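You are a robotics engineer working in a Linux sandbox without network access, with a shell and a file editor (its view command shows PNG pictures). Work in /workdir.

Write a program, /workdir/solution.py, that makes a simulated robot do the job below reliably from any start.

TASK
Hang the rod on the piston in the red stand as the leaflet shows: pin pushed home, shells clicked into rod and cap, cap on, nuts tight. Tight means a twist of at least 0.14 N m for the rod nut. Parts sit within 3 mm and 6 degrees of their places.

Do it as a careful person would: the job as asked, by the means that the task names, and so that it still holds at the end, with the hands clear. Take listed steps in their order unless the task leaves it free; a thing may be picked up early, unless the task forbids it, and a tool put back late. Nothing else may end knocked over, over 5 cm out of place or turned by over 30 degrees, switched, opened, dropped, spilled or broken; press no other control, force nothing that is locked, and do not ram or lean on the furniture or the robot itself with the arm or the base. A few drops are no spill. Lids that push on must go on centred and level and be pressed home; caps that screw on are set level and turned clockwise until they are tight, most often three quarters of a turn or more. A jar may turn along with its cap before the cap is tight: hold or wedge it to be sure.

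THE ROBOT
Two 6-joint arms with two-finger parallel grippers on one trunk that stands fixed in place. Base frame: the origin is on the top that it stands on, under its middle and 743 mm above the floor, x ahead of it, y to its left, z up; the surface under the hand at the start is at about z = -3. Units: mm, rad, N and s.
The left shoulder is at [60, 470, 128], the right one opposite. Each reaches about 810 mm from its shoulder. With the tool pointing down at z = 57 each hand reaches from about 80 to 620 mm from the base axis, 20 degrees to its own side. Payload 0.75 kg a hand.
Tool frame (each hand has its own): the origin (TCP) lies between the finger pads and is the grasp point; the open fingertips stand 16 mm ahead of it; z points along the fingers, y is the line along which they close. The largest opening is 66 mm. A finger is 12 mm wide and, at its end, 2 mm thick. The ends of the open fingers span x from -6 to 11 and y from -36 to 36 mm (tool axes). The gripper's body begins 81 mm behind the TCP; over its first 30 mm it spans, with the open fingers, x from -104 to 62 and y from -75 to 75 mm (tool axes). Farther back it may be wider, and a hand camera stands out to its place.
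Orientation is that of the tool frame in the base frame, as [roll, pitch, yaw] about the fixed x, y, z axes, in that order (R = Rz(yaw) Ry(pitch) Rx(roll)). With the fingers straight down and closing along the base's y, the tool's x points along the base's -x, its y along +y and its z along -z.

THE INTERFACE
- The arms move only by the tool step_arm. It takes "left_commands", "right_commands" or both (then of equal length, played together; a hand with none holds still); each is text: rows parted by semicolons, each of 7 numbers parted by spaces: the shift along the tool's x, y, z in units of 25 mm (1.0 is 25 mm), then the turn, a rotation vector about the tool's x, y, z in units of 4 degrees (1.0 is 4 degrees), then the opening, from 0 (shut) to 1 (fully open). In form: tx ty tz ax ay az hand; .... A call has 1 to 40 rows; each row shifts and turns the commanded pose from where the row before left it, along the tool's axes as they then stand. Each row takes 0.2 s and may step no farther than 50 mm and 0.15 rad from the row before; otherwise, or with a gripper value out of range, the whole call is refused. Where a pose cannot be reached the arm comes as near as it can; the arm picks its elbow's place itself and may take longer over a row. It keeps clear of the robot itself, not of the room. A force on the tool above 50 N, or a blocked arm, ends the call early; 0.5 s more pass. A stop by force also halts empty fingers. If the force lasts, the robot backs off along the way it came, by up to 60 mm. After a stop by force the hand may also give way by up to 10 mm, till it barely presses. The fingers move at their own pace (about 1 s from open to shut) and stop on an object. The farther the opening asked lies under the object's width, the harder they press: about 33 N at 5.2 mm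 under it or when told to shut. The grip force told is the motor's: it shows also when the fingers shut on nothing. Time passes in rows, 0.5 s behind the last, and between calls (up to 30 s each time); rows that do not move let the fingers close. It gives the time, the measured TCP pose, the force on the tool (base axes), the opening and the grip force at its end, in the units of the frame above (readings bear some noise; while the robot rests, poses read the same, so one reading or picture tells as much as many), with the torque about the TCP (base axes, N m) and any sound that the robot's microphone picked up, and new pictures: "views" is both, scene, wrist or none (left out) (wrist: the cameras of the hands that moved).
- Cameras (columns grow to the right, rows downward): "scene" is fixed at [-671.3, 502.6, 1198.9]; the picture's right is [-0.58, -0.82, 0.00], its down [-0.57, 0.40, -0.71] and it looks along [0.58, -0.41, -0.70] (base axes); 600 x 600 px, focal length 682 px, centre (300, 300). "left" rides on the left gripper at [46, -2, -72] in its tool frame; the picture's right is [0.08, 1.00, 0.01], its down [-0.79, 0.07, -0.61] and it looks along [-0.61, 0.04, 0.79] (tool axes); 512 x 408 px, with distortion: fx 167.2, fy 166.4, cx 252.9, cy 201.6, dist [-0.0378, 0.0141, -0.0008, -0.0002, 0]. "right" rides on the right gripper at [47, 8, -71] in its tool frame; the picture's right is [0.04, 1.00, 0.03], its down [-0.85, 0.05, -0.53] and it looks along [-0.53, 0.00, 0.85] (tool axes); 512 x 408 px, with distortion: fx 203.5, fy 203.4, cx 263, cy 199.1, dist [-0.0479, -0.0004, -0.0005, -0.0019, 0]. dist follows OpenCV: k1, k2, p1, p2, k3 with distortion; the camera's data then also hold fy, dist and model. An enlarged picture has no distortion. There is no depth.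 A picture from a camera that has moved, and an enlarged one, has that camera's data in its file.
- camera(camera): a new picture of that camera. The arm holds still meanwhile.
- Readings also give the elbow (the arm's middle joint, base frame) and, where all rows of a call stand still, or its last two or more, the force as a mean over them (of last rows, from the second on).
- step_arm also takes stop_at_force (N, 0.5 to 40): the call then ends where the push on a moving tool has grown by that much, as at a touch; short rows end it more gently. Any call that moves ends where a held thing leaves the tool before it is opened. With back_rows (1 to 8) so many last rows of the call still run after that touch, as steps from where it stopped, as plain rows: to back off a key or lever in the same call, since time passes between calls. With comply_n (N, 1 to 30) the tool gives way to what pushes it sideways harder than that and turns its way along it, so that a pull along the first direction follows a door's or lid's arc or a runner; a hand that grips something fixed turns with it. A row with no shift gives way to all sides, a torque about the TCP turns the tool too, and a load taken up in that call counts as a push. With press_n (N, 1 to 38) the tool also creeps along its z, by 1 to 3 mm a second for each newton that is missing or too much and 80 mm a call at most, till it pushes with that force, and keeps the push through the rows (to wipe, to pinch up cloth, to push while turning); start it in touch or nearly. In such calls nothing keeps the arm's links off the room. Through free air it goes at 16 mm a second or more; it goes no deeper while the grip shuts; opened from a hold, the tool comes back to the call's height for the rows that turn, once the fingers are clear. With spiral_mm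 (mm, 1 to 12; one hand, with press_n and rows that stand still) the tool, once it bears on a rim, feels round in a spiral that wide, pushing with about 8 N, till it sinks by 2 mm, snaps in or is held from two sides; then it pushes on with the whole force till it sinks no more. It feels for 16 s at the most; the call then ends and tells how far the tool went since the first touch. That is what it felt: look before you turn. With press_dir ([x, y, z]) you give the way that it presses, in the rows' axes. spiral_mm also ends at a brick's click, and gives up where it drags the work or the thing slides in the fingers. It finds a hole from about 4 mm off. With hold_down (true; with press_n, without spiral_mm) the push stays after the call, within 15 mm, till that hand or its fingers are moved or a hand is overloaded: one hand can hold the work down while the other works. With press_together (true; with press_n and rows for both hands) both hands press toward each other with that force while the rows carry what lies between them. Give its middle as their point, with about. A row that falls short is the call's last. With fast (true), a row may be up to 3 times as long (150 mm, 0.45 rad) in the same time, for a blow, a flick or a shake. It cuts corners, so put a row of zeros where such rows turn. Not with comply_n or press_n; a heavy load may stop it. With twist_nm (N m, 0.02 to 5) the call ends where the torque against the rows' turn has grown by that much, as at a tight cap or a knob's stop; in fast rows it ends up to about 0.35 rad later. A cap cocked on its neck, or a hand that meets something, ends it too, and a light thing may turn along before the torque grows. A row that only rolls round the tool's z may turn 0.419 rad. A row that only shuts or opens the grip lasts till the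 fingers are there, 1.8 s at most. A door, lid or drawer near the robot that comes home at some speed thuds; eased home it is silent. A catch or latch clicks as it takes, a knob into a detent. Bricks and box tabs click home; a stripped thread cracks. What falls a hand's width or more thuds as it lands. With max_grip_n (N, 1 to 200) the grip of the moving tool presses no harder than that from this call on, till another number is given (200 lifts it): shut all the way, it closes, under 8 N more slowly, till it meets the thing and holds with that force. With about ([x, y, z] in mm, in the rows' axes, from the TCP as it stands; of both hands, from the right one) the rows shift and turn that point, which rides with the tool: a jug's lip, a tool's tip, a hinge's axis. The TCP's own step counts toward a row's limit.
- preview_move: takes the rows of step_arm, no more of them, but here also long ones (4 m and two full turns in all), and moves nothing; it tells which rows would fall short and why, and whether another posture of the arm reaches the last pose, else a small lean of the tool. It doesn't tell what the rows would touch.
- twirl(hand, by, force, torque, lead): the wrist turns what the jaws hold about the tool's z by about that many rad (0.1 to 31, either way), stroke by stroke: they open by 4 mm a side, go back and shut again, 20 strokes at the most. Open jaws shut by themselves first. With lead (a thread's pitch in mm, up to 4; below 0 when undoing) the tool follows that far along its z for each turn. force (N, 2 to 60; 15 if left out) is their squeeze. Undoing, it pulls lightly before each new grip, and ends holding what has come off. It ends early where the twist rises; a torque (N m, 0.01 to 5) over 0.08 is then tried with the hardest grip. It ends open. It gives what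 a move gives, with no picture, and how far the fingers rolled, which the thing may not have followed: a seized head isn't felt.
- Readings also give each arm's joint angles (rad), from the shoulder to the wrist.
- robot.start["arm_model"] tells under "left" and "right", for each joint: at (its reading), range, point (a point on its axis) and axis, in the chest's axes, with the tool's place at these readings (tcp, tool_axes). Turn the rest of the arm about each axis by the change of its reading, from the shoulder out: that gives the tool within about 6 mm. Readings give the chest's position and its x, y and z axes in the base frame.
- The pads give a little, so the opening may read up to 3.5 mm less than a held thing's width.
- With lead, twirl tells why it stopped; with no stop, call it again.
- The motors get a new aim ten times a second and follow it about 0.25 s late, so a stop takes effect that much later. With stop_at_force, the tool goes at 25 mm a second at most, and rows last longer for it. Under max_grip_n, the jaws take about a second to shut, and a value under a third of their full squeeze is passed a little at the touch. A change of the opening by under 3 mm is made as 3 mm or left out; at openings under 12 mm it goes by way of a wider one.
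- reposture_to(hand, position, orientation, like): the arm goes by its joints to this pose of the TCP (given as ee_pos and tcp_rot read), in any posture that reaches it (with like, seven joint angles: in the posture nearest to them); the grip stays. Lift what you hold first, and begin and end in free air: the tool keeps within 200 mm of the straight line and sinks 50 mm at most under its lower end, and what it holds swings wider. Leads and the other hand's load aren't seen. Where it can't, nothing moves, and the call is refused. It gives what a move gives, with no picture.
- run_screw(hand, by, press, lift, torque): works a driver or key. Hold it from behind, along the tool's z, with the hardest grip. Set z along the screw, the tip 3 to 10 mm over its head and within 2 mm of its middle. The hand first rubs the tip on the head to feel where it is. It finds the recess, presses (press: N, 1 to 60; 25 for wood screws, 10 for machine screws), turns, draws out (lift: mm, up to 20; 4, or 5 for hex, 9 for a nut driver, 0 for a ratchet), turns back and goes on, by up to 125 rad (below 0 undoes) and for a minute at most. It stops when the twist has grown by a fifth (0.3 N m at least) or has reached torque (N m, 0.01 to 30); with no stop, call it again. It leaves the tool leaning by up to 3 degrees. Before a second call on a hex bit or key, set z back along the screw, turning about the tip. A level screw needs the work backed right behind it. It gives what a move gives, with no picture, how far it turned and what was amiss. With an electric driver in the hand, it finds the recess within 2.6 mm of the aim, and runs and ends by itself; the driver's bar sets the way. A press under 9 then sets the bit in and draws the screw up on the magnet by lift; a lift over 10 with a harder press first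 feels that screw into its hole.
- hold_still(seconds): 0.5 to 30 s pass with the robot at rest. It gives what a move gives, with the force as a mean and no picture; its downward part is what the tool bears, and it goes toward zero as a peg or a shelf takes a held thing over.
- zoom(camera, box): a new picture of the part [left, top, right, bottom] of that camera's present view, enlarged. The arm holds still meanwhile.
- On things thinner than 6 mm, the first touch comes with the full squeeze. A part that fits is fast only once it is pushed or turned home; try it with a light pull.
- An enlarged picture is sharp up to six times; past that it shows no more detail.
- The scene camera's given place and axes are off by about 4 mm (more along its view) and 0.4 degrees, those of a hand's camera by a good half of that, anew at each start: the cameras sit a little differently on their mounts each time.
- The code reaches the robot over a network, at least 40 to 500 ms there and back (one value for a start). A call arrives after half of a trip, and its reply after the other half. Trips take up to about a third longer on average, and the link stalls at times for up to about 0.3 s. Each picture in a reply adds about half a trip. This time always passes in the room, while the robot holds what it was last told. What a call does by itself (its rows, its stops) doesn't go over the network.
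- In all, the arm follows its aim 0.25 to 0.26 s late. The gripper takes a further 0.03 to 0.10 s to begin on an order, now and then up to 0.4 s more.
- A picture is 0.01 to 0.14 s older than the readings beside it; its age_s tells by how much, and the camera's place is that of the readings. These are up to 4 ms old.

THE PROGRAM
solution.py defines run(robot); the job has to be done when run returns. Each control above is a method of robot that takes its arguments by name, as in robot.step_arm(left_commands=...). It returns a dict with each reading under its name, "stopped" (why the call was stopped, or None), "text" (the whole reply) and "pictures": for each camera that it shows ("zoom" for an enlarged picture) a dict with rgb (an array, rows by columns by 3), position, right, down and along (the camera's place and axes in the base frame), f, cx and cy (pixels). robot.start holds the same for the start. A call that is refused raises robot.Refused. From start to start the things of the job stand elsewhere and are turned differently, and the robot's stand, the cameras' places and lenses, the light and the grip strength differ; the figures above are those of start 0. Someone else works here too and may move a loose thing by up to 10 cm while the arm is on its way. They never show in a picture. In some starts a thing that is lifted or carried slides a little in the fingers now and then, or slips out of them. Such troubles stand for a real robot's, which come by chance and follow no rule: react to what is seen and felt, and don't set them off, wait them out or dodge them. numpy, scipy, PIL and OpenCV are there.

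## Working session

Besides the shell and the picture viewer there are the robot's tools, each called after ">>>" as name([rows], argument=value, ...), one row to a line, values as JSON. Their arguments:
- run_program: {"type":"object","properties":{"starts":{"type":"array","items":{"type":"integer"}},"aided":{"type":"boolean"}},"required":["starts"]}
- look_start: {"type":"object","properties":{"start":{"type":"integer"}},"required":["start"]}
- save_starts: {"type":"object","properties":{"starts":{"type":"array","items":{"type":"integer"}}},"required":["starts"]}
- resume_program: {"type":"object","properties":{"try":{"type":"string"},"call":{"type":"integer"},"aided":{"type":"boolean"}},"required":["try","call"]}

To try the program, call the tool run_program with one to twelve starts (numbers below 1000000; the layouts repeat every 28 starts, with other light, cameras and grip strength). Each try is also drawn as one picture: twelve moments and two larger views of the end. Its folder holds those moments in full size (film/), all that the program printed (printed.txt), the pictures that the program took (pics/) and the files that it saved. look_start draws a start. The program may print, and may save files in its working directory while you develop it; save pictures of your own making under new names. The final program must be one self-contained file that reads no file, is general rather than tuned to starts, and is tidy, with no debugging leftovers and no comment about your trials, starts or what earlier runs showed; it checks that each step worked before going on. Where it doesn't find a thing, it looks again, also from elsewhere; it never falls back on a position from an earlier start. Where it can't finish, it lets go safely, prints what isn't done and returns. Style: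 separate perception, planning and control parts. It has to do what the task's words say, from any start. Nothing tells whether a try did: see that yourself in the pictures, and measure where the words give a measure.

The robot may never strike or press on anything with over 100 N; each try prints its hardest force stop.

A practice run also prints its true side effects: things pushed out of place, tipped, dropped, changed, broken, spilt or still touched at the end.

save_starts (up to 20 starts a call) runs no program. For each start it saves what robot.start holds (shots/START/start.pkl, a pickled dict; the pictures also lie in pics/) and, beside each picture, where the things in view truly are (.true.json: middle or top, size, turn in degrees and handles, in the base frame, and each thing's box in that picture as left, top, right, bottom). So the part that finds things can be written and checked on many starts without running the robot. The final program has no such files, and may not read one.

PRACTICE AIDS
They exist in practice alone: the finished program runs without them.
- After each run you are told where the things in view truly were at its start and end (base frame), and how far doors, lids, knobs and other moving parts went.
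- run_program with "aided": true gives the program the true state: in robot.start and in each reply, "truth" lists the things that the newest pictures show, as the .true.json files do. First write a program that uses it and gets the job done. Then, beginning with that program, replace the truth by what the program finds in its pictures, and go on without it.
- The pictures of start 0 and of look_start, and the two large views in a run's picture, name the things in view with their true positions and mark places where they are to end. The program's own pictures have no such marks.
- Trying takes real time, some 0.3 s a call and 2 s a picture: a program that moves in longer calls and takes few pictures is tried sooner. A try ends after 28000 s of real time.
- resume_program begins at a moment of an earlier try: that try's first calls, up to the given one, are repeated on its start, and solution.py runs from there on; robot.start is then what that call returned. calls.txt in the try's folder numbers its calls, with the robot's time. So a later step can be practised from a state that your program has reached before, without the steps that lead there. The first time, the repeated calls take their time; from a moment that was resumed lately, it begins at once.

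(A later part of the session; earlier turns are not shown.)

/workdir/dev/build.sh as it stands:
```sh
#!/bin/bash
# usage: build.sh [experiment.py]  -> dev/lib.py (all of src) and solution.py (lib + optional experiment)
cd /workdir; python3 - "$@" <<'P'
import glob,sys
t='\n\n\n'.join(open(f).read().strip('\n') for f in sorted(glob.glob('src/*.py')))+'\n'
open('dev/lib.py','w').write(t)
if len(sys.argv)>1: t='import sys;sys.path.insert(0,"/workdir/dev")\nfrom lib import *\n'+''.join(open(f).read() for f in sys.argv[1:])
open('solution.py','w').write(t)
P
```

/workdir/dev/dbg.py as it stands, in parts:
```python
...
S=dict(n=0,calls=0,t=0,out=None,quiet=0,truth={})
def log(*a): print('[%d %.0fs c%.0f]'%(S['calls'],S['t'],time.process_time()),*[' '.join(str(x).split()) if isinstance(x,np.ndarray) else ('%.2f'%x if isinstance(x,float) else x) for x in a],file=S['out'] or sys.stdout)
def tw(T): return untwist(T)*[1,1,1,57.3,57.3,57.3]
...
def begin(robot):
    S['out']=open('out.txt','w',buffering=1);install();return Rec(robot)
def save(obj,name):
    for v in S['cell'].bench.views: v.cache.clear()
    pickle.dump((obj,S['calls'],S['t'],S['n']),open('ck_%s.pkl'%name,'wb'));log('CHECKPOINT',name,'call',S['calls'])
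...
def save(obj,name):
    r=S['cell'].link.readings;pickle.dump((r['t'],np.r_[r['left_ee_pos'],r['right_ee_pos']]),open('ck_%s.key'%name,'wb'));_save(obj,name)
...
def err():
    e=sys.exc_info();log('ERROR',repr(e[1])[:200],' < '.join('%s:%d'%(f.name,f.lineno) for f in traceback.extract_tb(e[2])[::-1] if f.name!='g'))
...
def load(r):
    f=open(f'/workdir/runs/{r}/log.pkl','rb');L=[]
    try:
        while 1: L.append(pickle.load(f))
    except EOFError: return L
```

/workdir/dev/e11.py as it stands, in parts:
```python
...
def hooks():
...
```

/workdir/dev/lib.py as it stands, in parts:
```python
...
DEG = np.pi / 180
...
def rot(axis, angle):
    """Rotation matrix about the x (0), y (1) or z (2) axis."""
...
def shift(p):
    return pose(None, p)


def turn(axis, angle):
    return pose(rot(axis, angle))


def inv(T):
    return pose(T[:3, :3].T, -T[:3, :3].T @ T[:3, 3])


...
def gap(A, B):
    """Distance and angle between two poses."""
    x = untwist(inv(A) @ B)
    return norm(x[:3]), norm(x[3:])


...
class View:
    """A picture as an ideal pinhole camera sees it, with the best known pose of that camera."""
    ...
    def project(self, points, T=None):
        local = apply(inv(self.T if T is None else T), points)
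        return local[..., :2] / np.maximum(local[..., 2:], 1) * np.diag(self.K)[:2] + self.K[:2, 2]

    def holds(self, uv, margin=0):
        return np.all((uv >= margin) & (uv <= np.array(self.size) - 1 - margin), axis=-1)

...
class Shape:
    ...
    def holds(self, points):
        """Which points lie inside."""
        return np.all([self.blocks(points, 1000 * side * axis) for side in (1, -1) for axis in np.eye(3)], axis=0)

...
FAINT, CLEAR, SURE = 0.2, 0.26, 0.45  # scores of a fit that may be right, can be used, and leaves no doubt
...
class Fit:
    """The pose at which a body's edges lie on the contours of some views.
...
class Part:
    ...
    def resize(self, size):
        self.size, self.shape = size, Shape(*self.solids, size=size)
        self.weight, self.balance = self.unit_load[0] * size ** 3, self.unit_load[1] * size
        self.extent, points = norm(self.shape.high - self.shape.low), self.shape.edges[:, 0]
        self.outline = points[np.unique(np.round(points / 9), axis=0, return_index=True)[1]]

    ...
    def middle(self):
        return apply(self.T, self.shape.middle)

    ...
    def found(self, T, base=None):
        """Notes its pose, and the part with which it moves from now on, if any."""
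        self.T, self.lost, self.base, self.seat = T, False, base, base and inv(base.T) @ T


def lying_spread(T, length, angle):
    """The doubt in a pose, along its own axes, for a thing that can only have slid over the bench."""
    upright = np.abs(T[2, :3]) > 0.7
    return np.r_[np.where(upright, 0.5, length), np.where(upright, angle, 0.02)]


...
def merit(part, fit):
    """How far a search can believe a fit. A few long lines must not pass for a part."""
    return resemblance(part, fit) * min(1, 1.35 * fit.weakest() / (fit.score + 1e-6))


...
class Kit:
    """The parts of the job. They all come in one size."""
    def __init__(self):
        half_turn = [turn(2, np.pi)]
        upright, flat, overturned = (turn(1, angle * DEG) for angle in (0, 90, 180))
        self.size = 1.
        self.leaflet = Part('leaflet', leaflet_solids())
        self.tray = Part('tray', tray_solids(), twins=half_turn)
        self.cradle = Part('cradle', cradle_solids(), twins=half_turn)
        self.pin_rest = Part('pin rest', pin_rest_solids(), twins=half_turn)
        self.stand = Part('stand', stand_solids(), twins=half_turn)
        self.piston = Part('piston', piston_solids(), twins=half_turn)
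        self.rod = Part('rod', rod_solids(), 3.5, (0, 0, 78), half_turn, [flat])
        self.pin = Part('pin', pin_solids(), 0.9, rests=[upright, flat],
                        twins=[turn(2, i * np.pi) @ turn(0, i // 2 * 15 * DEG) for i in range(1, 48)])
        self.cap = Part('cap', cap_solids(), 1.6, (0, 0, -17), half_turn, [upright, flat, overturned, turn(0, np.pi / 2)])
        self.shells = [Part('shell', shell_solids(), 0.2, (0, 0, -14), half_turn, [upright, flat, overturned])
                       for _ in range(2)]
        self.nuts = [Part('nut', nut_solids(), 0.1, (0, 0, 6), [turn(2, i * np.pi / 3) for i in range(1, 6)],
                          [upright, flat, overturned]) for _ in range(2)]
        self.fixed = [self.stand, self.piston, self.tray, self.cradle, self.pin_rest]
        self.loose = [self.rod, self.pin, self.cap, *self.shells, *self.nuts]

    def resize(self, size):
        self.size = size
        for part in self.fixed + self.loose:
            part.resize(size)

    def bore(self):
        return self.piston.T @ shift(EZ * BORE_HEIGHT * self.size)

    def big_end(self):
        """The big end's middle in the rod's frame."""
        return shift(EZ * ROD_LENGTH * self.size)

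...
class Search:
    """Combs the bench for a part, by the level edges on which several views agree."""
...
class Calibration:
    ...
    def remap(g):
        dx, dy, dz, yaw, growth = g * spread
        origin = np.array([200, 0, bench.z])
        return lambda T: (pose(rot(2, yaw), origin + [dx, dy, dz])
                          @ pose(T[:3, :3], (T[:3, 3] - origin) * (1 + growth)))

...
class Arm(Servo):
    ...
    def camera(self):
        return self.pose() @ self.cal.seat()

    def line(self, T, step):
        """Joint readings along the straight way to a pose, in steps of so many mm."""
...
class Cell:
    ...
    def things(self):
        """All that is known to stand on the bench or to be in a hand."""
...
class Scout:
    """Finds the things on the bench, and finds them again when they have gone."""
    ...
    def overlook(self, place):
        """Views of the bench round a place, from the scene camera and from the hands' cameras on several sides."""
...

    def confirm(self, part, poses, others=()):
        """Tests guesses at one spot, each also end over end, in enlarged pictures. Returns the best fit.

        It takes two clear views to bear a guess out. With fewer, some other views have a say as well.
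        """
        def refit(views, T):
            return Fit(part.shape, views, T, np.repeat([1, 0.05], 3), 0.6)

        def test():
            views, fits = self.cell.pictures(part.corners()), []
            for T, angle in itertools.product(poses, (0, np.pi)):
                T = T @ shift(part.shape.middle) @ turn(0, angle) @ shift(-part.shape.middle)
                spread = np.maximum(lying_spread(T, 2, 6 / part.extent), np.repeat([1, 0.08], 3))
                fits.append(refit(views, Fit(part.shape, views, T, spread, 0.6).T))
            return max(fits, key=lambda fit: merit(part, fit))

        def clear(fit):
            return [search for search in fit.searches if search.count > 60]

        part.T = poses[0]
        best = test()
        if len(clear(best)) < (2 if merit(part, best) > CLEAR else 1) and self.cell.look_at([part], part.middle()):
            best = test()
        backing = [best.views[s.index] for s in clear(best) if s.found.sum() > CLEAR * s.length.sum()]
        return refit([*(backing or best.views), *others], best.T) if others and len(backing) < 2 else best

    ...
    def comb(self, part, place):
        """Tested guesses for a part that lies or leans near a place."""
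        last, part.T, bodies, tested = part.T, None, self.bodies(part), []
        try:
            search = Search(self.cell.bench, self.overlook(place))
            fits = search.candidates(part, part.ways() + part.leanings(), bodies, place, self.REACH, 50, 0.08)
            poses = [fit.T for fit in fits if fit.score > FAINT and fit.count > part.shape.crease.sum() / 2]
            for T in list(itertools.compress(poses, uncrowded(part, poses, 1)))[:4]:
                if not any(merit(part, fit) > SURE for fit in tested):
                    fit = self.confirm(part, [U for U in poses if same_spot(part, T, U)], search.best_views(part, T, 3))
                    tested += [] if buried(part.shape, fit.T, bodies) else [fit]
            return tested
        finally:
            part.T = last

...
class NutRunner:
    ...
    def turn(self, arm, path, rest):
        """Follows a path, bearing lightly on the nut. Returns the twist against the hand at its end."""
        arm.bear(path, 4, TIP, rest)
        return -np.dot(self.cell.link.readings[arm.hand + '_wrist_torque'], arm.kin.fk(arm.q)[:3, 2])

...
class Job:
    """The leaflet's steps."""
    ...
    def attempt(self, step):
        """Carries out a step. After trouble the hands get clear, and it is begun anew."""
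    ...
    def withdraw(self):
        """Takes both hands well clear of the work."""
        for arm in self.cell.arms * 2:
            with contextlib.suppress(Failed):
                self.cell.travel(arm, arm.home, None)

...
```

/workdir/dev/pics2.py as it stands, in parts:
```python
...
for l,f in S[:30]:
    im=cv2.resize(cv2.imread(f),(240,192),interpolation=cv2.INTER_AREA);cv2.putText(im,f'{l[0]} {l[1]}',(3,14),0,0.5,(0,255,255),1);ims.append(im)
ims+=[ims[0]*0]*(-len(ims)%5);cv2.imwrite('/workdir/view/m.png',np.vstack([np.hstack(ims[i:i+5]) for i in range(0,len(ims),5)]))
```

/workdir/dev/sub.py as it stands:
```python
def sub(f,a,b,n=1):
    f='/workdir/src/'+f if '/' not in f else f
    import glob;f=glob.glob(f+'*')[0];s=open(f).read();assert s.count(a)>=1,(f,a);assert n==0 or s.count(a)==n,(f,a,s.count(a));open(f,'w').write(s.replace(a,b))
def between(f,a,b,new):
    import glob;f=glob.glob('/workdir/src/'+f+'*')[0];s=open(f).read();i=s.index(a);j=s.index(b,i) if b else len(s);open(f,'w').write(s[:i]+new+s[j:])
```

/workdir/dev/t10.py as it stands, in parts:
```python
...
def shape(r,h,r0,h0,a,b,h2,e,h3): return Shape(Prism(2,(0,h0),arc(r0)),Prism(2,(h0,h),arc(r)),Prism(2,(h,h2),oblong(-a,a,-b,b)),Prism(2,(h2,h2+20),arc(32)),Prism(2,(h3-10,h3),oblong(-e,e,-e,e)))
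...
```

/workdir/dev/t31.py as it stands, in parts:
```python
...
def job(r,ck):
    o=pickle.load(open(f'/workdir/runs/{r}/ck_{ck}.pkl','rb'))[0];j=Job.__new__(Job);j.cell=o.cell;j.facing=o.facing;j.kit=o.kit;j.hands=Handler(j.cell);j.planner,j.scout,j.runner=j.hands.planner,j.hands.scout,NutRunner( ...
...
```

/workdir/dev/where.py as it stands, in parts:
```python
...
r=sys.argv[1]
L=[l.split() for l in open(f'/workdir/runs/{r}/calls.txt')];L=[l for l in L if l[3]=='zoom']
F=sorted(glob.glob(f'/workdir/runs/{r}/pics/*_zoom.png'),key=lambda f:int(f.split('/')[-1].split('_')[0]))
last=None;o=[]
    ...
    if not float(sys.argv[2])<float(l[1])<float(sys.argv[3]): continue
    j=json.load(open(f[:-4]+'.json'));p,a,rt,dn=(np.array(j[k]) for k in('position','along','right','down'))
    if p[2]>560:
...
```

View /workdir/view/m.png

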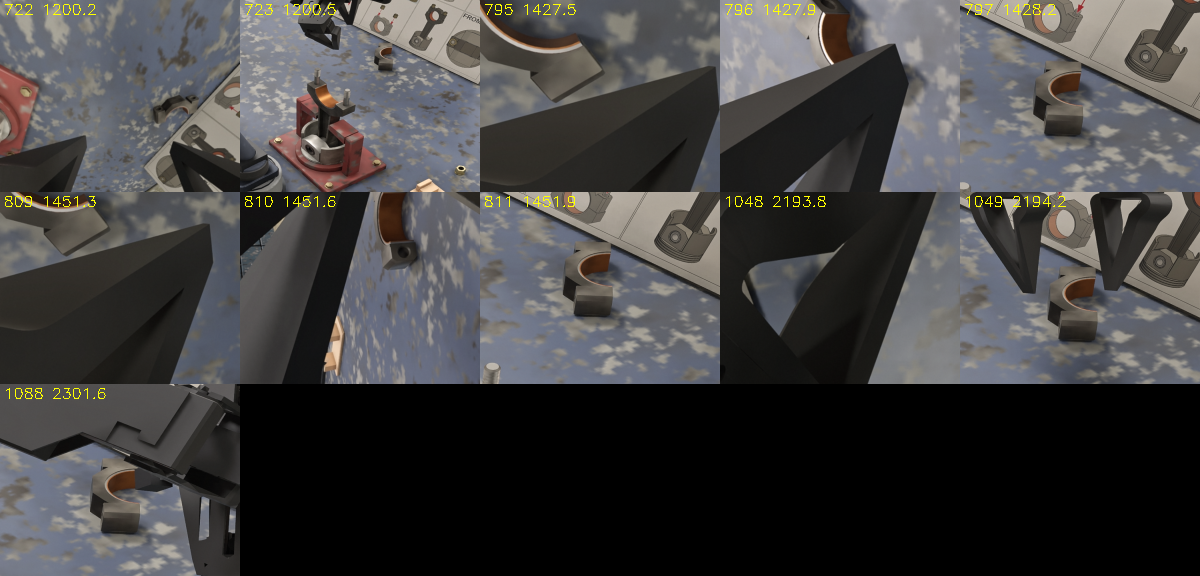

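```bash
cd /workdir; sed -n 700,724p runs/062_start289/calls.txt | tr '\n' ';'; cd dev; cat > /tmp/t.py <<'P'
from t31 import *
for d in sorted(glob.glob('/workdir/runs/060_start*'))+['/workdir/runs/058_start261']:
    r=d.split('/')[-1];j=job(r,1);L=j.kit.leaflet;t=[t for t in job(r,0).cell.truth if t['name']=='leaflet'][0]
    print(r,'mid',L.middle().round(),'true',np.round(t['centre']),'off',((np.array(t['centre'])-L.middle())@L.T[:3,:3]).round(),'size %.2f'%L.size,t.get('size'),'yaw %.0f'%(np.arctan2(L.T[1,0],L.T[0,0])/DEG),t.get('turn',t.get('yaw')))
P
PYTHONPATH=.:$PYTHONPATH python3 /tmp/t.py; sed -n 60,80p dbg.py | cut -c1-250
```

```text
700 1170.3 s step_arm;701 1172.0 s step_arm;702 1172.3 s camera;703 1172.8 s zoom;704 1173.1 s zoom;705 1175.1 s step_arm;706 1175.4 s zoom;707 1175.7 s zoom;708 1178.2 s step_arm;709 1179.3 s step_arm;710 1180.2 s step_arm;711 1181.8 s step_arm;712 1184.5 s step_arm;713 1187.6 s step_arm;714 1189.1 s step_arm;715 1190.6 s step_arm;716 1192.1 s step_arm;717 1193.6 s step_arm;718 1195.7 s step_arm;719 1197.6 s step_arm;720 1199.5 s step_arm;721 1199.7 s camera;722 1200.2 s zoom;723 1200.5 s zoom;724 1204.4 s step_arm;060_start236 mid [376. 221. 121.] true [377. 218. 121.] off [ 1. -3.  0.] size 0.96 [396.0, 181.0, 250.0] yaw 9 -81.0
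060_start249 mid [459. 225. 129.] true [461. 231. 128.] off [ 3.  6. -1.] size 1.03 [432.0, 198.0, 273.0] yaw 14 -76.0
060_start253 mid [ 180. -103.  127.] true [ 176. -106.  125.] off [ 4.  3. -2.] size 0.99 [412.0, 189.0, 260.0] yaw 180 90.0
060_start261 mid [483. 165. 122.] true [486. 165. 119.] off [ 3. -1. -3.] size 0.94 [388.0, 178.0, 245.0] yaw 5 -86.0
060_start263 mid [468. 223. 120.] true [471. 225. 118.] off [ 2.  2. -2.] size 0.97 [403.0, 185.0, 255.0] yaw -8 -98.0
060_start264 mid [377. 217. 122.] true [377. 218. 121.] off [ 1.  1. -1.] size 0.95 [396.0, 181.0, 250.0] yaw 9 -81.0
060_start265 mid [449. 399. 142.] true [452. 405. 139.] off [ 3.  6. -3.] size 1.08 [451.0, 207.0, 285.0] yaw 5 -85.0
060_start266 mid [478. 275. 145.] true [474. 289. 142.] off [-5. 14. -3.] size 1.07 [450.0, 206.0, 284.0] yaw -1 -89.0
060_start267 mid [470. 172. 141.] true [463. 177. 139.] off [-6.  6. -2.] size 1.06 [443.0, 203.0, 280.0] yaw 7 -83.0
060_start268 mid [459. 253. 138.] true [458. 255. 136.] off [-1.  1. -2.] size 1.04 [434.0, 199.0, 274.0] yaw -12 -102.0
060_start269 mid [433. 294. 130.] true [433. 293. 128.] off [ 0. -1. -2.] size 1.00 [419.0, 192.0, 265.0] yaw 1 -89.0
058_start261 mid [484. 165. 121.] true [486. 165. 119.] off [ 2. -1. -2.] size 0.94 [388.0, 178.0, 245.0] yaw 4 -86.0
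        if abs(t-robot.start['t'])<3 and norm(p-np.r_[robot.start['left_ee_pos'],robot.start['right_ee_pos']])<3:
            obj,S['calls'],S['t'],S['n']=pickle.load(open(f[:-3]+'pkl','rb'));c=S['cell']=getattr(obj,'cell',obj)
            log('resumed',f,t-robot.start['t']);c.link.robot=robot;c.link.readings={**c.link.readings,**robot.start};return obj,f.split('ck_')[-1][:-4]
    raise RuntimeError('no checkpoint')
_save=save
def save(obj,name):
    r=S['cell'].link.readings;pickle.dump((r['t'],np.r_[r['left_ee_pos'],r['right_ee_pos']]),open('ck_%s.key'%name,'wb'));_save(obj,name)
def truth(*names):
    for t in S.get('seen',[]):
        if t['name'].split()[-1] in names: log('   TRUTH',t['name'],t['centre'],t['yaw'],t['tilt'],t['foot_top_z'])
def err():
    e=sys.exc_info();log('ERROR',repr(e[1])[:200],' < '.join('%s:%d'%(f.name,f.lineno) for f in traceback.extract_tb(e[2])[::-1] if f.name!='g'))
def rel():
    ps=[t for t in S.get('seen',[])+S.get('all',[]) if t['name'].endswith('piston')]
    if ps: log('   TRUTH',' '.join('%s%s y%d t%d'%(t['name'].split()[-1],(np.subtract(t['centre'],ps[0]['centre'])).astype(int),t['yaw']-ps[0]['yaw'],t['tilt']) for t in S['seen'] if t is not ps[0] and norm(np.subtract(t['centre'],ps[0]['centre'])[:2
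def load(r):
    f=open(f'/workdir/runs/{r}/log.pkl','rb');L=[]
    try:
        while 1: L.append(pickle.load(f))
    except EOFError: return L
```

```bash
cd /workdir/dev; cat > /tmp/t.py <<'P'
from dbg import *
import json
r='062_start289';L=[l.split() for l in open(f'/workdir/runs/{r}/calls.txt')];L=[l for l in L if l[3]=='zoom'];ims=[]
F=sorted(glob.glob(f'/workdir/runs/{r}/pics/*_zoom.png'),key=lambda f:int(f.split('/')[-1].split('_')[0]))
g=np.stack([*np.mgrid[520:280:-1,280:40:-1],np.full((240,240),-3)],-1).astype(float);keep=[]
for l,f in zip(L,F):
    if float(l[1])>1400: break
    p=json.load(open(f[:-4]+'.json'))
    if p['position'][2]<560: continue
    p['rgb']=np.zeros((600,600,3),np.uint8);v=View(p)
    if v.holds(v.project(np.array([[397,y,-3.] for y in range(50,280,20)])),5).sum()>1: keep.append((l,f,v))
print([k[0][:2] for k in keep])
i=max(i for i,k in enumerate(keep) if float(k[0][1])<1190)
for l,f,v in keep[:1]+keep[max(i-1,1):i+3]:
    im=cv2.remap(cv2.imread(f),v.project(g).astype(np.float32),None,cv2.INTER_AREA);cv2.line(im,(0,520-397),(239,520-397),(0,255,0),1);cv2.putText(im,f'{l[0]} {l[1]}',(3,14),0,0.5,(0,255,255),1);ims.append(im)
cv2.imwrite('/workdir/view/m.png',np.hstack(ims))
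P
PYTHONPATH=.:$PYTHONPATH python3 /tmp/t.py
```

```text
[['9', '17.8'], ['10', '18.1'], ['343', '626.6'], ['347', '629.5'], ['363', '661.8'], ['372', '670.1'], ['399', '700.6'], ['424', '732.6'], ['667', '1121.4'], ['671', '1124.4'], ['681', '1136.1'], ['699', '1166.9'], ['704', '1173.1'], ['707', '1175.7'], ['723', '1200.5'], ['743', '1248.6'], ['745', '1249.7'], ['749', '1258.8'], ['769', '1325.5'], ['784', '1383.4']]
```

View /workdir/view/m.png

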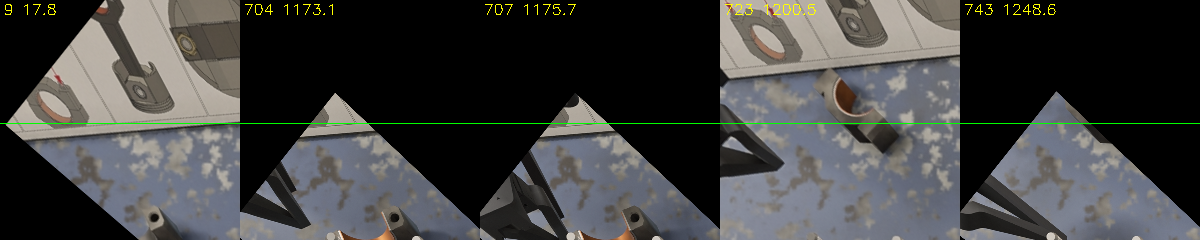

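```bash
cd /workdir; cd dev; cat > t45.py <<'P'
"""finding a pushed leaflet again from the scene camera's views alone"""
from t31 import *
def one(r):
    j0=job(r,0);j=job(r,1);L=j.kit.leaflet;rng=np.random.default_rng(int(r[-3:]));views=j0.cell.bench.views[:6]
    for v in views: v.blockers=[(p.shape,p.T) for p in j.cell.things()]+v.blockers
    def fine(T,p=L): return Fit(p.shape,views,T,lying_spread(T,2,4/p.extent),0.5)
    f0=fine(L.T);o='%s true %.2f n%d |'%(r[-3:],f0.score,f0.count)
    for p in j.kit.fixed[2:]:
        if p.T is not None: f=fine(p.T,p);g=fine(p.T@shift([20,15,0])@turn(2,.3),p);o+=' %.2f/%.2f n%d'%(f.score,g.score,f.count)
    for _ in range(2):
        T=L.T@shift(-rot(2,rng.uniform(-.7,.7))[:,0]*rng.uniform(20,90))@turn(2,rng.uniform(-.25,.25));t=time.process_time()
        fits=[Fit(L.shape,views,shift([x,y,0])@T,lying_spread(T,20,0.15),0.5) for x in range(-80,81,40) for y in range(-80,81,40)]
        fits=[fine(f.T) for f in sorted(fits,key=lambda f:-f.score*f.count**.5)[:3]];b=max(fits,key=lambda f:f.score*f.count**.5)
        o+=' | stale %.2f new %.2f'%(fine(T).score,b.score)+str(tw(inv(f0.T)@b.T)[[0,1,5]].round().astype(int))+' %.0fs'%(time.process_time()-t)
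    return o
if __name__=='__main__':
    from multiprocessing import Pool
    with Pool(2) as p:
        for o in p.imap(one,[d.split('/')[-1] for d in sorted(glob.glob('/workdir/runs/060_start*'))]): print(o,flush=True)
P
time OMP_NUM_THREADS=1 OPENBLAS_NUM_THREADS=1 PYTHONPATH=.:$PYTHONPATH python3 t45.py
```

```text
236 true 0.54 n1801 | 0.07/0.08 n106 0.56/0.08 n1020 0.40/0.08 n244 | stale 0.09 new 0.60[ 4 -2 -1] 7s | stale 0.20 new 0.60[ 4 -2 -1] 8s
249 true 0.77 n796 | 0.54/0.06 n880 0.62/0.10 n1009 0.34/0.10 n353 | stale 0.06 new 0.77[0 0 0] 5s | stale 0.06 new 0.77[0 0 0] 5s
253 true 0.54 n1984 | 0.45/0.06 n810 0.55/0.06 n599 0.35/0.10 n359 | stale 0.09 new 0.54[0 0 0] 10s | stale 0.12 new 0.54[1 1 0] 10s
261 true 0.62 n937 | 0.00/0.00 n0 0.59/0.11 n874 0.33/0.09 n193 | stale 0.11 new 0.62[-1 -1  0] 6s | stale 0.06 new 0.62[0 0 0] 6s
263 true 0.57 n1147 | 0.47/0.07 n1051 0.50/0.05 n759 0.37/0.10 n312 | stale 0.09 new 0.57[ 0 -1  0] 6s | stale 0.10 new 0.57[ 0 -1  0] 6s
264 true 0.73 n1063 | 0.48/0.05 n1078 0.57/0.12 n970 0.42/0.08 n131 | stale 0.08 new 0.73[0 9 0] 5s | stale 0.06 new 0.73[0 0 0] 5s
265 true 0.77 n70 | 0.47/0.07 n711 0.55/0.12 n1183 0.35/0.07 n161 | stale 0.24 new 0.76[ 98 -47   2] 2s | stale 0.09 new 0.76[-1  3 -1] 3s
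266 true 0.71 n377 | 0.48/0.08 n739 0.55/0.11 n1020 0.00/0.00 n0 | stale 0.16 new 0.74[ 0 11  0] 3s | stale 0.07 new 0.74[ 1 10  0] 3s
267 true 0.66 n891 | 0.51/0.08 n1085 0.56/0.06 n369 0.34/0.09 n200 | stale 0.09 new 0.66[0 0 0] 6s | stale 0.08 new 0.66[0 0 0] 6s
268 true 0.72 n362 | 0.46/0.06 n829 0.53/0.10 n1026 0.00/0.00 n0 | stale 0.04 new 0.70[0 9 0] 3s | stale 0.04 new 0.73[0 0 0] 3s
269 true 0.58 n1682 | 0.49/0.07 n1287 0.57/0.09 n1538 0.39/0.09 n181 | stale 0.08 new 0.58[-1 -1  0] 8s | stale 0.10 new 0.58[-1 -1  0] 8s
real	1m15.428s
user	2m15.368s
sys	0m0.551s
```

```bash
cd /workdir/dev; cat > /tmp/p.py <<'P'
from sub import *
sub('33',"""    def confirm(self, part, poses, others=()):""","""    def track(self, thing, views):
        \"\"\"Finds a light thing anew if some views show that a falling part has pushed it aside.\"\"\"
        def fit(T, doubt=2):
            return Fit(thing.shape, views, T, lying_spread(T, doubt, 2 * doubt / thing.extent), 0.5)

        old = fit(thing.T)
        if old.count > 200 and old.score < FAINT:
            views = [*views, self.cell.picture(None)]
            guesses = (shift([x, y, 0]) @ thing.T @ turn(2, swing / thing.extent)
                       for x, y, swing in itertools.product(range(-80, 81, 40), repeat=3))
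            new = max((fit(fit(T, 20).T) for T in guesses), key=lambda new: new.score * np.sqrt(min(new.count, old.count)))
            thing.found(new.T if merit(thing, new) > CLEAR else thing.T)
            for view in views:
                view.blockers = [(shape, thing.T if shape is thing.shape else T) for shape, T in view.blockers]

    def confirm(self, part, poses, others=()):""")
sub('33',"""        last, part.T, bodies, tested = part.T, None, self.bodies(part), []
        try:
            search = Search(self.cell.bench, self.overlook(place))
""","""        last, part.T, tested = part.T, None, []
        try:
            views = self.overlook(place)
            for thing in (thing for thing in self.kit.light if thing.T is not None):
                self.track(thing, views)
            search, bodies = Search(self.cell.bench, views), self.bodies(part)
""")
sub('13',"""        self.loose = [""","""        self.light = [self.leaflet, self.tray, self.cradle, self.pin_rest]
        self.loose = [""")
P
PYTHONPATH=.:$PYTHONPATH python3 /tmp/p.py; cd ..; dev/build.sh; python3 dev/lint.py | tail -2; cd dev; cat > t46.py <<'P'
"""track() on the drop data: false alarms, and finding things again from a wrong pose"""
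from dbg import *
def one(f):
    bench,views,zoom,bodies,part,place,t=pickle.load(open(f,'rb'));o=f[-13:-10]+'/'+f[-5]+' %-5s'%part.name;k=Kit();rng=np.random.default_rng(int(f[-13:-10]+f[-5]))
    class C:
        kit=k
        def picture(s,a): return copy.copy(views[1])
    for p in k.light:
        B=[(s,T) for s,T in bodies if len(s.edges)==len(p.shape.edges)]
        if not B: continue
        p.resize(B[0][0].size);p.shape,T=B[0];g=Fit(p.shape,views,T,lying_spread(T,2,4/p.extent),0.5)
        if g.count>200:
            o+=' | %s %.2f'%(p.name[:4],g.score);p.T=T
            if g.score>FAINT:
                if rng.uniform()>.4: continue
                p.T=T@shift(rot(2,rng.uniform(2.4,3.9) if p is k.leaflet else rng.uniform(0,7))[:,0]*rng.uniform(20,70))@turn(2,rng.uniform(-70,70)/p.extent)
            U=p.T;t0=time.process_time();Scout(C()).track(p,views);o+=(' same' if U is p.T else ' ->'+str(tw(inv(g.T)@p.T)[[0,1,5]].round().astype(int)))+' %.0fs'%(time.process_time()-t0)
    return o
if __name__=='__main__':
    from multiprocessing import Pool
    with Pool(2) as p:
        for o in p.imap(one,sorted(glob.glob('/workdir/runs/056_start*/drop*.pkl'))): print(o,flush=True)
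P
time OMP_NUM_THREADS=1 OPENBLAS_NUM_THREADS=1 PYTHONPATH=.:$PYTHONPATH timeout 560 python3 t46.py
```

```text
attrs {'equations', '_replace', 'simplices', 'neighbors', 'jac', 'bases', 'Refused'}
long []
224/0 shell | tray 0.49 | crad 0.56
224/1 pin   | leaf 0.74 | pin  0.38 ->[1 0 0] 66s
224/2 shell | tray 0.46 | crad 0.53 ->[0 0 0] 79s | pin  0.31 ->[  6   7 163] 12s
224/3 cap   | leaf 0.73 ->[0 0 0] 31s | tray 0.43 | crad 0.45 ->[0 0 0] 40s | pin  0.35
224/4 rod   | leaf 0.70 | tray 0.39 ->[0 0 0] 63s | crad 0.48 ->[-2 -3  0] 36s | pin  0.38 ->[0 0 0] 24s
226/0 shell | tray 0.50 ->[0 0 0] 68s | crad 0.55
226/1 pin   | leaf 0.78 | pin  0.36 ->[  0   0 180] 62s
226/2 shell | crad 0.46
226/3 cap   | leaf 0.68 | tray 0.47 | crad 0.50 | pin  0.34
226/4 rod   | leaf 0.64 | tray 0.55 ->[0 0 0] 61s | crad 0.55
227/0 shell | tray 0.54 ->[0 0 0] 56s | crad 0.60
227/2 shell | leaf 0.61 | tray 0.48 | crad 0.47
227/3 cap   | leaf 0.67 | tray 0.46 | pin  0.37 same 0s
227/4 rod   | leaf 0.46 | tray 0.56 same 0s | crad 0.52 ->[0 0 0] 57s | pin  0.39
228/0 shell | tray 0.52 ->[0 0 0] 64s | crad 0.53 ->[0 0 0] 87s
228/1 pin   | leaf 0.75 ->[ 4 80  0] 62s | pin  0.39
228/2 shell | leaf 0.75 | tray 0.48
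228/3 cap   | tray 0.37 | crad 0.52
228/4 rod   | leaf 0.63 | tray 0.45 | crad 0.51
232/0 shell | tray 0.45 ->[0 0 0] 73s | crad 0.52
232/1 pin   | leaf 0.68 ->[  0 -57   0] 54s | pin  0.32
232/2 shell | leaf 0.59 | tray 0.46 ->[0 0 0] 51s
232/3 cap   | leaf 0.81 ->[ 4 -1  1] 18s | tray 0.41 | crad 0.53
real	9m20.014s
user	0m0.321s
sys	0m0.059s
```

```bash
cd /workdir/dev; cat > /tmp/p.py <<'P'
from sub import *
sub('33',"""        old = fit(thing.T)
""","""        def likelihood(new):
            return (new.score - gap(new.T, old.T)[0] / 2000) * np.sqrt(min(new.count, old.count))

        old = fit(thing.T)
""")
sub('33',"key=lambda new: new.score * np.sqrt(min(new.count, old.count)))","key=likelihood)")
P
PYTHONPATH=.:$PYTHONPATH python3 /tmp/p.py; sed '/^def run/,$d' e11.py > e18.py; cat >> e18.py <<'P'
def run(robot):
    robot=begin(robot);hooks()
    for n in('scene','left','right'): robot.start.setdefault('pictures',{})[n]=robot.camera(camera=n)['pictures'][n]
    s0=pickle.load(open('/workdir/shots/9/start.pkl','rb'));robot.start={**s0,**robot.start}
    f=Scout.track
    def track(s,t,v):
        S['quiet']+=1;T=t.T;f(s,t,v);S['quiet']-=1;log('TRACK',t.name,tw(inv(T)@t.T))
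    Scout.track=track
    j=Job(robot);S['cell']=j.cell;k=j.kit
    j.attempt(j.cell.calibrate);j.attempt(j.take_stock);j.cell.bench.views=[];log('STOCK',[(p.name,p.middle().round()) for p in j.cell.things()])
    k.rod.found(k.bore(),k.piston);k.pin.found(k.bore(),k.piston);k.shells[0].found(k.rod.T@k.big_end(),k.rod)
    k.cap.found(shift([280,70,150]));k.shells[1].found(k.cap.T,k.cap);k.cap.lost=True
    k.leaflet.found(pickle.load(open('/workdir/runs/060_start261/ck_1.pkl','rb'))[0].kit.leaflet.T);save(j,'1')
    j.TRIES=3
    try: j.attempt(j.put_cap);log('DONE')
    except Exception: err()
    j.withdraw();log('END')
P
cd ..; dev/build.sh dev/e18.py; grep -n "readings\[" src/20_kinematics.py; pgrep -af "t46" | head -3
```

```text
(no output)
```

>>> resume_program(try="062_start289", call=719, aided=true)

```text
start 289: the simulator could not run this start; take another
```

```bash
cd /workdir; free -m; ps aux --sort=-rss | head -6 | cut -c1-160; ls -d runs/063* 2>/dev/null; ls runs/063*/ 2>/dev/null | head; cat runs/063*/printed.txt runs/063*/out.txt 2>/dev/null | tail -20 | cut -c1-250
```

```text
               total        used        free      shared  buff/cache   available
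Mem:            3984         400        2993          13         886        3584
Swap:              0           0           0
USER       PID %CPU %MEM    VSZ   RSS TTY      STAT START   TIME COMMAND
root         1  0.6  0.3  69204 15572 ?        S<Ll Jan04  12:21 /process_api --firecracker-init --addr 0.0.0.0:2024 --max-ws-buffer-size 32768 --block-local-co
agent    14110  0.0  0.1   7112  4168 ?        R    19:14   0:00 ps aux --sort=-rss
agent      449  0.0  0.0   6632  3812 ?        Ss   Jan04   0:01 bash /dev/fd/3
agent    14105  0.0  0.0   6632  3776 ?        S    19:14   0:00 bash /dev/fd/3
runs/063_start289
ck_1.key
ck_1.pkl
fit001.jpg
fit002.jpg
fit003.jpg
fit004.jpg
fit005.jpg
fit006.jpg
fit007.jpg
fit008.jpg
[126 1530s c242] fit34 refit cap sc 0.26 [399, 379] [ 0.02 0.03 -1.97 2.62 2.45 0.02] sl [0.35 0.41]
[128 1530s c242] fit35 test cap sc 0.09 [398, 387] [ 0.01 -0.38 2.53 3.7 -4.34 0.13] sl [0.19 0.21]
[128 1530s c242] fit36 refit cap sc 0.09 [400, 388] [-0.57 -0.15 1.21 0.42 0. 0.55] sl [0.32 0.72]
[128 1530s c242] fit37 test cap sc 0.09 [382, 314] [ 0.37 0.69 0.97 3.63 0.86 -0.65] sl [0.22 0.24]
[128 1530s c242] fit38 refit cap sc 0.09 [382, 315] [ 0.12 0.01 0.06 0.06 0.09 -0. ] sl [0.19 0.17]
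[128 1530s c242] REFOUND cap [405.21 138.06 9.2 ] [-1. 0. -0.01]
[129 1567s c244] travel right [ 0. -0.35 1.46 0.01 1.85 0. ] [ 317. -466. 369.]
[130 1573s c244] travel left [-0.83 0.51 1.33 0.04 1.28 -1.62] [392. 115. 79.]
[134 1574s c244] fit39 sight cap sc 0.52 [353, 331] [-0.26 -0.33 0.14 0.02 -0.39 -0.17] sl [0.16 0.22]
[137 1578s c245] fit40 sight cap sc 0.51 [262, 333] [-0.17 -0.17 -0.09 -0. 0.04 0.04] sl [0.23 0.31]
[139 1582s c245] settle left 1 err [-0.32 0.26 0.37] deg 0.46
[141 1584s c245] push left 2 missing -0.05 e 0.00 err [-0.22 0.36 -0.06] deg 0.19 F [-0.7, 1.1, 1.7]
[142 1585s c245] grip cap left dw 0.43
[143 1587s c245]   >> step_arm stopped in row 6 (left hand): the held thing left the tool; the commanded pose is now the measured one
[143 1587s c245] ERROR Failed('the left arm stopped: stopped in row 6 (left hand): the held thing left the tool; the commanded pose is now the measured one') check:1808 < send:1801 < follow:1816 < slide:1890 < pick:2458 < acquire:2503 < fetch:2557 < 
[143 1587s c245]    TRUTH rod[-1 -1 78] y180 t1 shell[ -1  -2 121] y0 t1
[149 1602s c245] travel left [-0.81 0.02 1.89 0.1 0.79 0.58] [367. 170. 146.]
[154 1609s c245] travel left [-1.04 -0. 2.04 0.65 0.74 -1.02] [336. 164. 130.]
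[157 1617s c246] travel left [-0.15 0.19 2.18 -1.17 1. -0.94] [389. 267. 79.]
[161 1633s c246] travel left [-1.1 0.09 1.82 0.5 1.01 2.8 ] [320. 140. 144.]
```

```bash
cd /workdir; grep -v "travel\|test cap" runs/063_start289/out.txt | cut -c1-330 | sed -n 1,45p; ls -la --time-style=full-iso runs/063_start289 | awk '{print $7,$9}' | cut -c1-8,19- | sort | sed -n '2,4p;$p'; cat src/23_grasps.py
```

```text
[68 1384s c100] fit1 take_stock stand sc 0.47 [443, 435, 417] [ 0.09 -0.03 0.25 0. -0.09 0.01] sl [0.23 0.35 0.15]
[68 1384s c101] fit2 take_stock stand sc 0.47 [443, 435, 417] [ 0. 0. 0.01 0. -0. -0. ] sl [0.22 0.35 0.15]
[69 1384s c101] fit3 find_circlip piston sc 0.37 [230] [ 0. 0. -0. 0. 0.01 0.02] sl [0.26]
[69 1384s c101] fit4 find_circlip sc 0.49 [38] [ 0.06 0.08 -0.08 0. -0. 0. ] sl [0.13]
[69 1384s c105] STOCK [('leaflet', array([548., 171., 122.])), ('stand', array([137., -14.,  56.])), ('piston', array([137., -14.,  47.])), ('tray', array([ 196., -207.,    8.])), ('cradle', array([  84., -251.,   12.])), ('pin rest', array([145., 305.,   7.])), ('pin', array([145., 305.,  21.])), ('shell', array([409., 137.,  1
[69 1384s c105] CHECKPOINT 1 call 69
[84 1428s c190] TRACK leaflet [65.63 -1.35 1.02 -0.58 0.55 0.49]
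[84 1428s c190] TRACK tray [ 0. 0. 0. 0. -0. -0.]
[84 1428s c190] TRACK cradle [ 0. 0. 0. -0. -0. 0.]
[84 1428s c190] TRACK pin rest [0. 0. 0. 0. 0. 0.]
[86 1428s c210] fit6 refit cap sc 0.52 [149, 359] [-0.07 -0.05 -0.01 -0.01 0. -0. ] sl [0.17 0.23]
[86 1428s c210] fit8 refit cap sc 0.32 [125, 380] [ 0.06 -0.05 -0.37 0.02 -0.01 0.01] sl [0.11 0.15]
[86 1428s c210] fit10 refit cap sc 0.52 [147, 359] [ 0.02 0.02 -0.01 -0. -0.01 -0. ] sl [0.19 0.23]
[86 1428s c210] fit12 refit cap sc 0.33 [126, 379] [-0.1 0.05 -0.34 -0.04 0.02 0.02] sl [0.12 0.14]
[88 1428s c211] fit14 refit cap sc 0.16 [337, 360] [ 0.3 0.28 -0.05 0.13 -0.58 -0.41] sl [0.18 0.29]
[88 1428s c211] fit16 refit cap sc 0.15 [291, 365] [ 0.1 -0.11 0.06 0.49 0.05 0.06] sl [0.16 0.11]
[88 1428s c211] REFOUND cap [405.51 140.01 9.65] [-1. 0. -0.]
[93 1474s c213] fit17 sight cap sc 0.52 [295, 359] [ 0.18 0.09 0.2 0.12 -0.08 -0.01] sl [0.31 0.16]
[96 1477s c213] fit18 sight cap sc 0.48 [271, 261] [ 0.01 -0.21 0.05 -0.15 -0.1 -0.03] sl [0.16 0.11]
[97 1480s c213] settle left 0 err [-0.04 0.34 0.71] deg 0.15
[100 1483s c213] push left 3 missing -0.68 e 1.50 err [-0.11 1.1 -0.68] deg 0.30 F [7.0, -6.0, -2.1]
[101 1485s c213] grip cap left dw 0.43
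[102 1487s c213]   >> step_arm stopped in row 6 (left hand): the held thing left the tool; the commanded pose is now the measured one
[102 1487s c213] ERROR Failed('the left arm stopped: stopped in row 6 (left hand): the held thing left the tool; the commanded pose is now the measured one') check:1808 < send:1801 < follow:1816 < slide:1890 < pick:2458 < acquire:2503 < fetch:2557 < present:2764 < put_cap:3036 < attempt:2722
[102 1487s c213]    TRUTH rod[-1 -1 78] y180 t1 pin[0 0 3] y-90 t90 shell[ -1  -2 121] y0 t1
[122 1530s c216] TRACK leaflet [ 0. 0. 0. -0. -0. 0.]
[122 1530s c216] TRACK tray [ 0. 0. 0. 0. -0. -0.]
[122 1530s c216] TRACK cradle [ 0. 0. 0. -0. -0. 0.]
[122 1530s c216] TRACK pin rest [0. 0. 0. 0. 0. 0.]
[124 1530s c240] fit20 refit cap sc 0.47 [363, 360] [-0.04 -0.01 0. 0. 0.01 -0.01] sl [0.06 0.06]
[124 1530s c240] fit22 refit cap sc 0.27 [401, 378] [-0.01 0.03 -0.34 -0. -0.2 -0.01] sl [0.16 0.03]
[124 1530s c240] fit24 refit cap sc 0.47 [363, 360] [-0.04 -0.04 -0.01 0. -0.01 0.01] sl [0.07 0.08]
[124 1530s c241] fit26 refit cap sc 0.27 [402, 378] [-0.07 0.02 -0.33 0.02 0.28 -0.03] sl [0.18 0.02]
[124 1530s c241] fit28 refit cap sc 0.47 [363, 360] [ 0.07 0.06 -0.01 -0.01 0.03 0.01] sl [0.07 0.08]
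[124 1530s c241] fit30 refit cap sc 0.27 [401, 378] [ 0.09 -0.04 -0.32 -0. -0.17 -0.02] sl [0.17 0.03]
[126 1530s c242] fit32 refit cap sc 0.44 [391, 378] [-0.03 -0.1 0.05 0. 0. 0. ] sl [0.07 0.04]
[126 1530s c242] fit34 refit cap sc 0.26 [399, 379] [ 0.02 0.03 -1.97 2.62 2.45 0.02] sl [0.35 0.41]
[128 1530s c242] fit36 refit cap sc 0.09 [400, 388] [-0.57 -0.15 1.21 0.42 0. 0.55] sl [0.32 0.72]
[128 1530s c242] fit38 refit cap sc 0.09 [382, 315] [ 0.12 0.01 0.06 0.06 0.09 -0. ] sl [0.19 0.17]
[128 1530s c242] REFOUND cap [405.21 138.06 9.2 ] [-1. 0. -0.01]
[134 1574s c244] fit39 sight cap sc 0.52 [353, 331] [-0.26 -0.33 0.14 0.02 -0.39 -0.17] sl [0.16 0.22]
[137 1578s c245] fit40 sight cap sc 0.51 [262, 333] [-0.17 -0.17 -0.09 -0. 0.04 0.04] sl [0.23 0.31]
[139 1582s c245] settle left 1 err [-0.32 0.26 0.37] deg 0.46
[141 1584s c245] push left 2 missing -0.05 e 0.00 err [-0.22 0.36 -0.06] deg 0.19 F [-0.7, 1.1, 1.7]
[142 1585s c245] grip cap left dw 0.43
18:52:06 ..
18:52:06 printed.txt
18:52:06 solution.py
19:12:03 .link
SPARE = 6  # mm between each open finger and a part, as a rule
Grasp = namedtuple('Grasp', 'T width cost spare', defaults=[SPARE])  # T: the tool's pose in the part's frame


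def pinches(part, point, approach, closing, width, cost=0., spare=SPARE):
    """The two grasps that put the fingertips at a point of a part, given for size 1."""
    return [Grasp(frame(approach, side * closing, np.array(point) * part.size) @ shift(-TIP),
                  width * part.size, cost, spare) for side in (1, -1)]


def all_round(part, grasps):
    """The grasps, on every side on which the part is the same."""
    return [grasp._replace(T=twin @ grasp.T) for grasp in grasps for twin in part.twins]


def leaning(axis, degrees):
    """Straight down, but turned about an axis."""
    return rot(axis, degrees * DEG) @ -EZ


def fitting_grasps(part):
    """Grasps with which a part can be put in its place."""
    if part.name == 'rod':
        groups = [pinches(part, (0, 0, 94), leaning(0, lean), EX, 20.8, lean / 40) for lean in (0, 15, 30)]
    elif part.name == 'pin':
        groups = [pinches(part, 4 * leaning(1, -lean) - 9 * EX, leaning(1, -lean), EY, 2 * PIN_RADIUS, lean / 60)
                  for lean in (0, 10, 20, 30)]
    elif part.name == 'shell':
        groups = [pinches(part, (0, 20.5, -7.5), leaning(0, lean), EX, 19, abs(lean) / 20) for lean in (0, 20, -20, 40)]
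        groups += [pinches(part, 22.7 * leaning(0, lean), leaning(0, lean), EX, 19, 7 + lean / 10) for lean in (0, 20)]
    elif part.name == 'cap':
        groups = [pinches(part, -24 * EZ, -leaning(0, lean), EX, 20.9, lean / 30) for lean in (0, 20)]
    else:
        groups = [pinches(part, 5.2 * EZ, leaning(0, lean), EX, 12.3, lean / 3, 4.5) for lean in range(0, 25, 6)]
    return sum(groups, [])


def lifting_grasps(part):
    """Further grasps, good for passing a part to the other hand or for putting it down anew."""
    if part.name == 'rod':
        groups = [pinches(part, (-3, 0, 72), leaning(1, 90 + lean), EY, 25.7, cost)
                  for lean, cost in ((0, 0), (20, 0.7), (-15, 0.5), (40, 5), (-40, 5))]
        groups += [pinches(part, (0, -13, 72), -EY, EX, 17.9, 6.)]
    elif part.name == 'pin':
        groups = [pinches(part, 4 * leaning(1, lean) + 9 * EX, leaning(1, lean), EY, 2 * PIN_RADIUS, cost)
                  for lean, cost in ((15, 0), (30, 0), (45, 1))]
    elif part.name == 'shell':
        groups = [pinches(part, (x, 0, z), leaning(1, lean), EY, 2 * SHELL_RADIUS, 1.)
                  for lean, x, z in ((0, 0, -7), (45, -3.5, -6), (90, -6, -3), (135, -2, -5.5))]
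        groups += [pinches(part, (-2, 0, -21.75), -EX, EZ, 2.6, 2.), pinches(part, (0, 21.5, -4), -EZ, EY, 2.4, 3.)]
    elif part.name == 'cap':
        groups = [pinches(part, (0, 27, -17), leaning(0, lean), EX, 20.7, abs(lean) / 60) for lean in (0, -20, -40, 20)]
        groups += [pinches(part, (-5, 30 * side, -11.8), -EX, EZ, LUG_HEIGHT, 1.) for side in (1, -1)]
    else:
        groups = [pinches(part, 6.5 * EZ + 2.5 * leaning(1, lean), leaning(1, lean), EY, 14.6, 2.) for lean in (45, 90, 135)]
        groups += [pinches(part, 4.5 * EZ, R @ leaning(0, lean), R[:, 0], 13.8, lean / 30, 4)
                   for lean in (15, 30, 45, 55) for R in (rot(2, angle * DEG) for angle in (0, 15, 30, 45))]
    return sum(groups, [])


def skirt_grasps(piston, width):
    """Grasps of the piston's skirt in which fingers that are so far apart keep clear of its rim and its bosses."""
    fingers = np.vstack([finger_solid(side, width, 1.5).edges[:, 0] for side in (-1, 1)])
    groups = [pinches(piston, R @ (0, 35.5, 59.5), R @ leaning(1, lean), R[:, 1], 6)
              for lean in range(-60, 61, 10) for R in (rot(2, angle * DEG) for angle in range(-24, 25, 8))]
    return [grasp for grasp in sum(groups, []) if not piston.shape.holds(apply(raised(grasp.T, -1.5), fingers)).any()]


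def hooks(nut):
    """Tool poses, in a nut's frame, in which a corner of the shut fingers dips into its hole."""
    return [shift((NUT_HEIGHT * nut.size - 2) * EZ) @ turn(2, angle * DEG) @ turn(0, tilt * DEG)
            @ frame(leaning(1, side * lean), EY) @ shift(-TIP + 5 * side * EX)
            for angle in range(0, 360, 15) for tilt in (0, 25, -25) for lean in (20, 35) for side in (1, -1)]


def backed(T, distance):
    """A tool pose drawn back along the fingers."""
    return T @ shift(-distance * EZ)


def raised(T, height):
    return shift(height * EZ) @ T


def screwed(T, angle):
    """A nut's pose after a clockwise turn on its thread."""
    return T @ pose(rot(2, -angle), -angle / (2 * np.pi) * PITCH * EZ)
```

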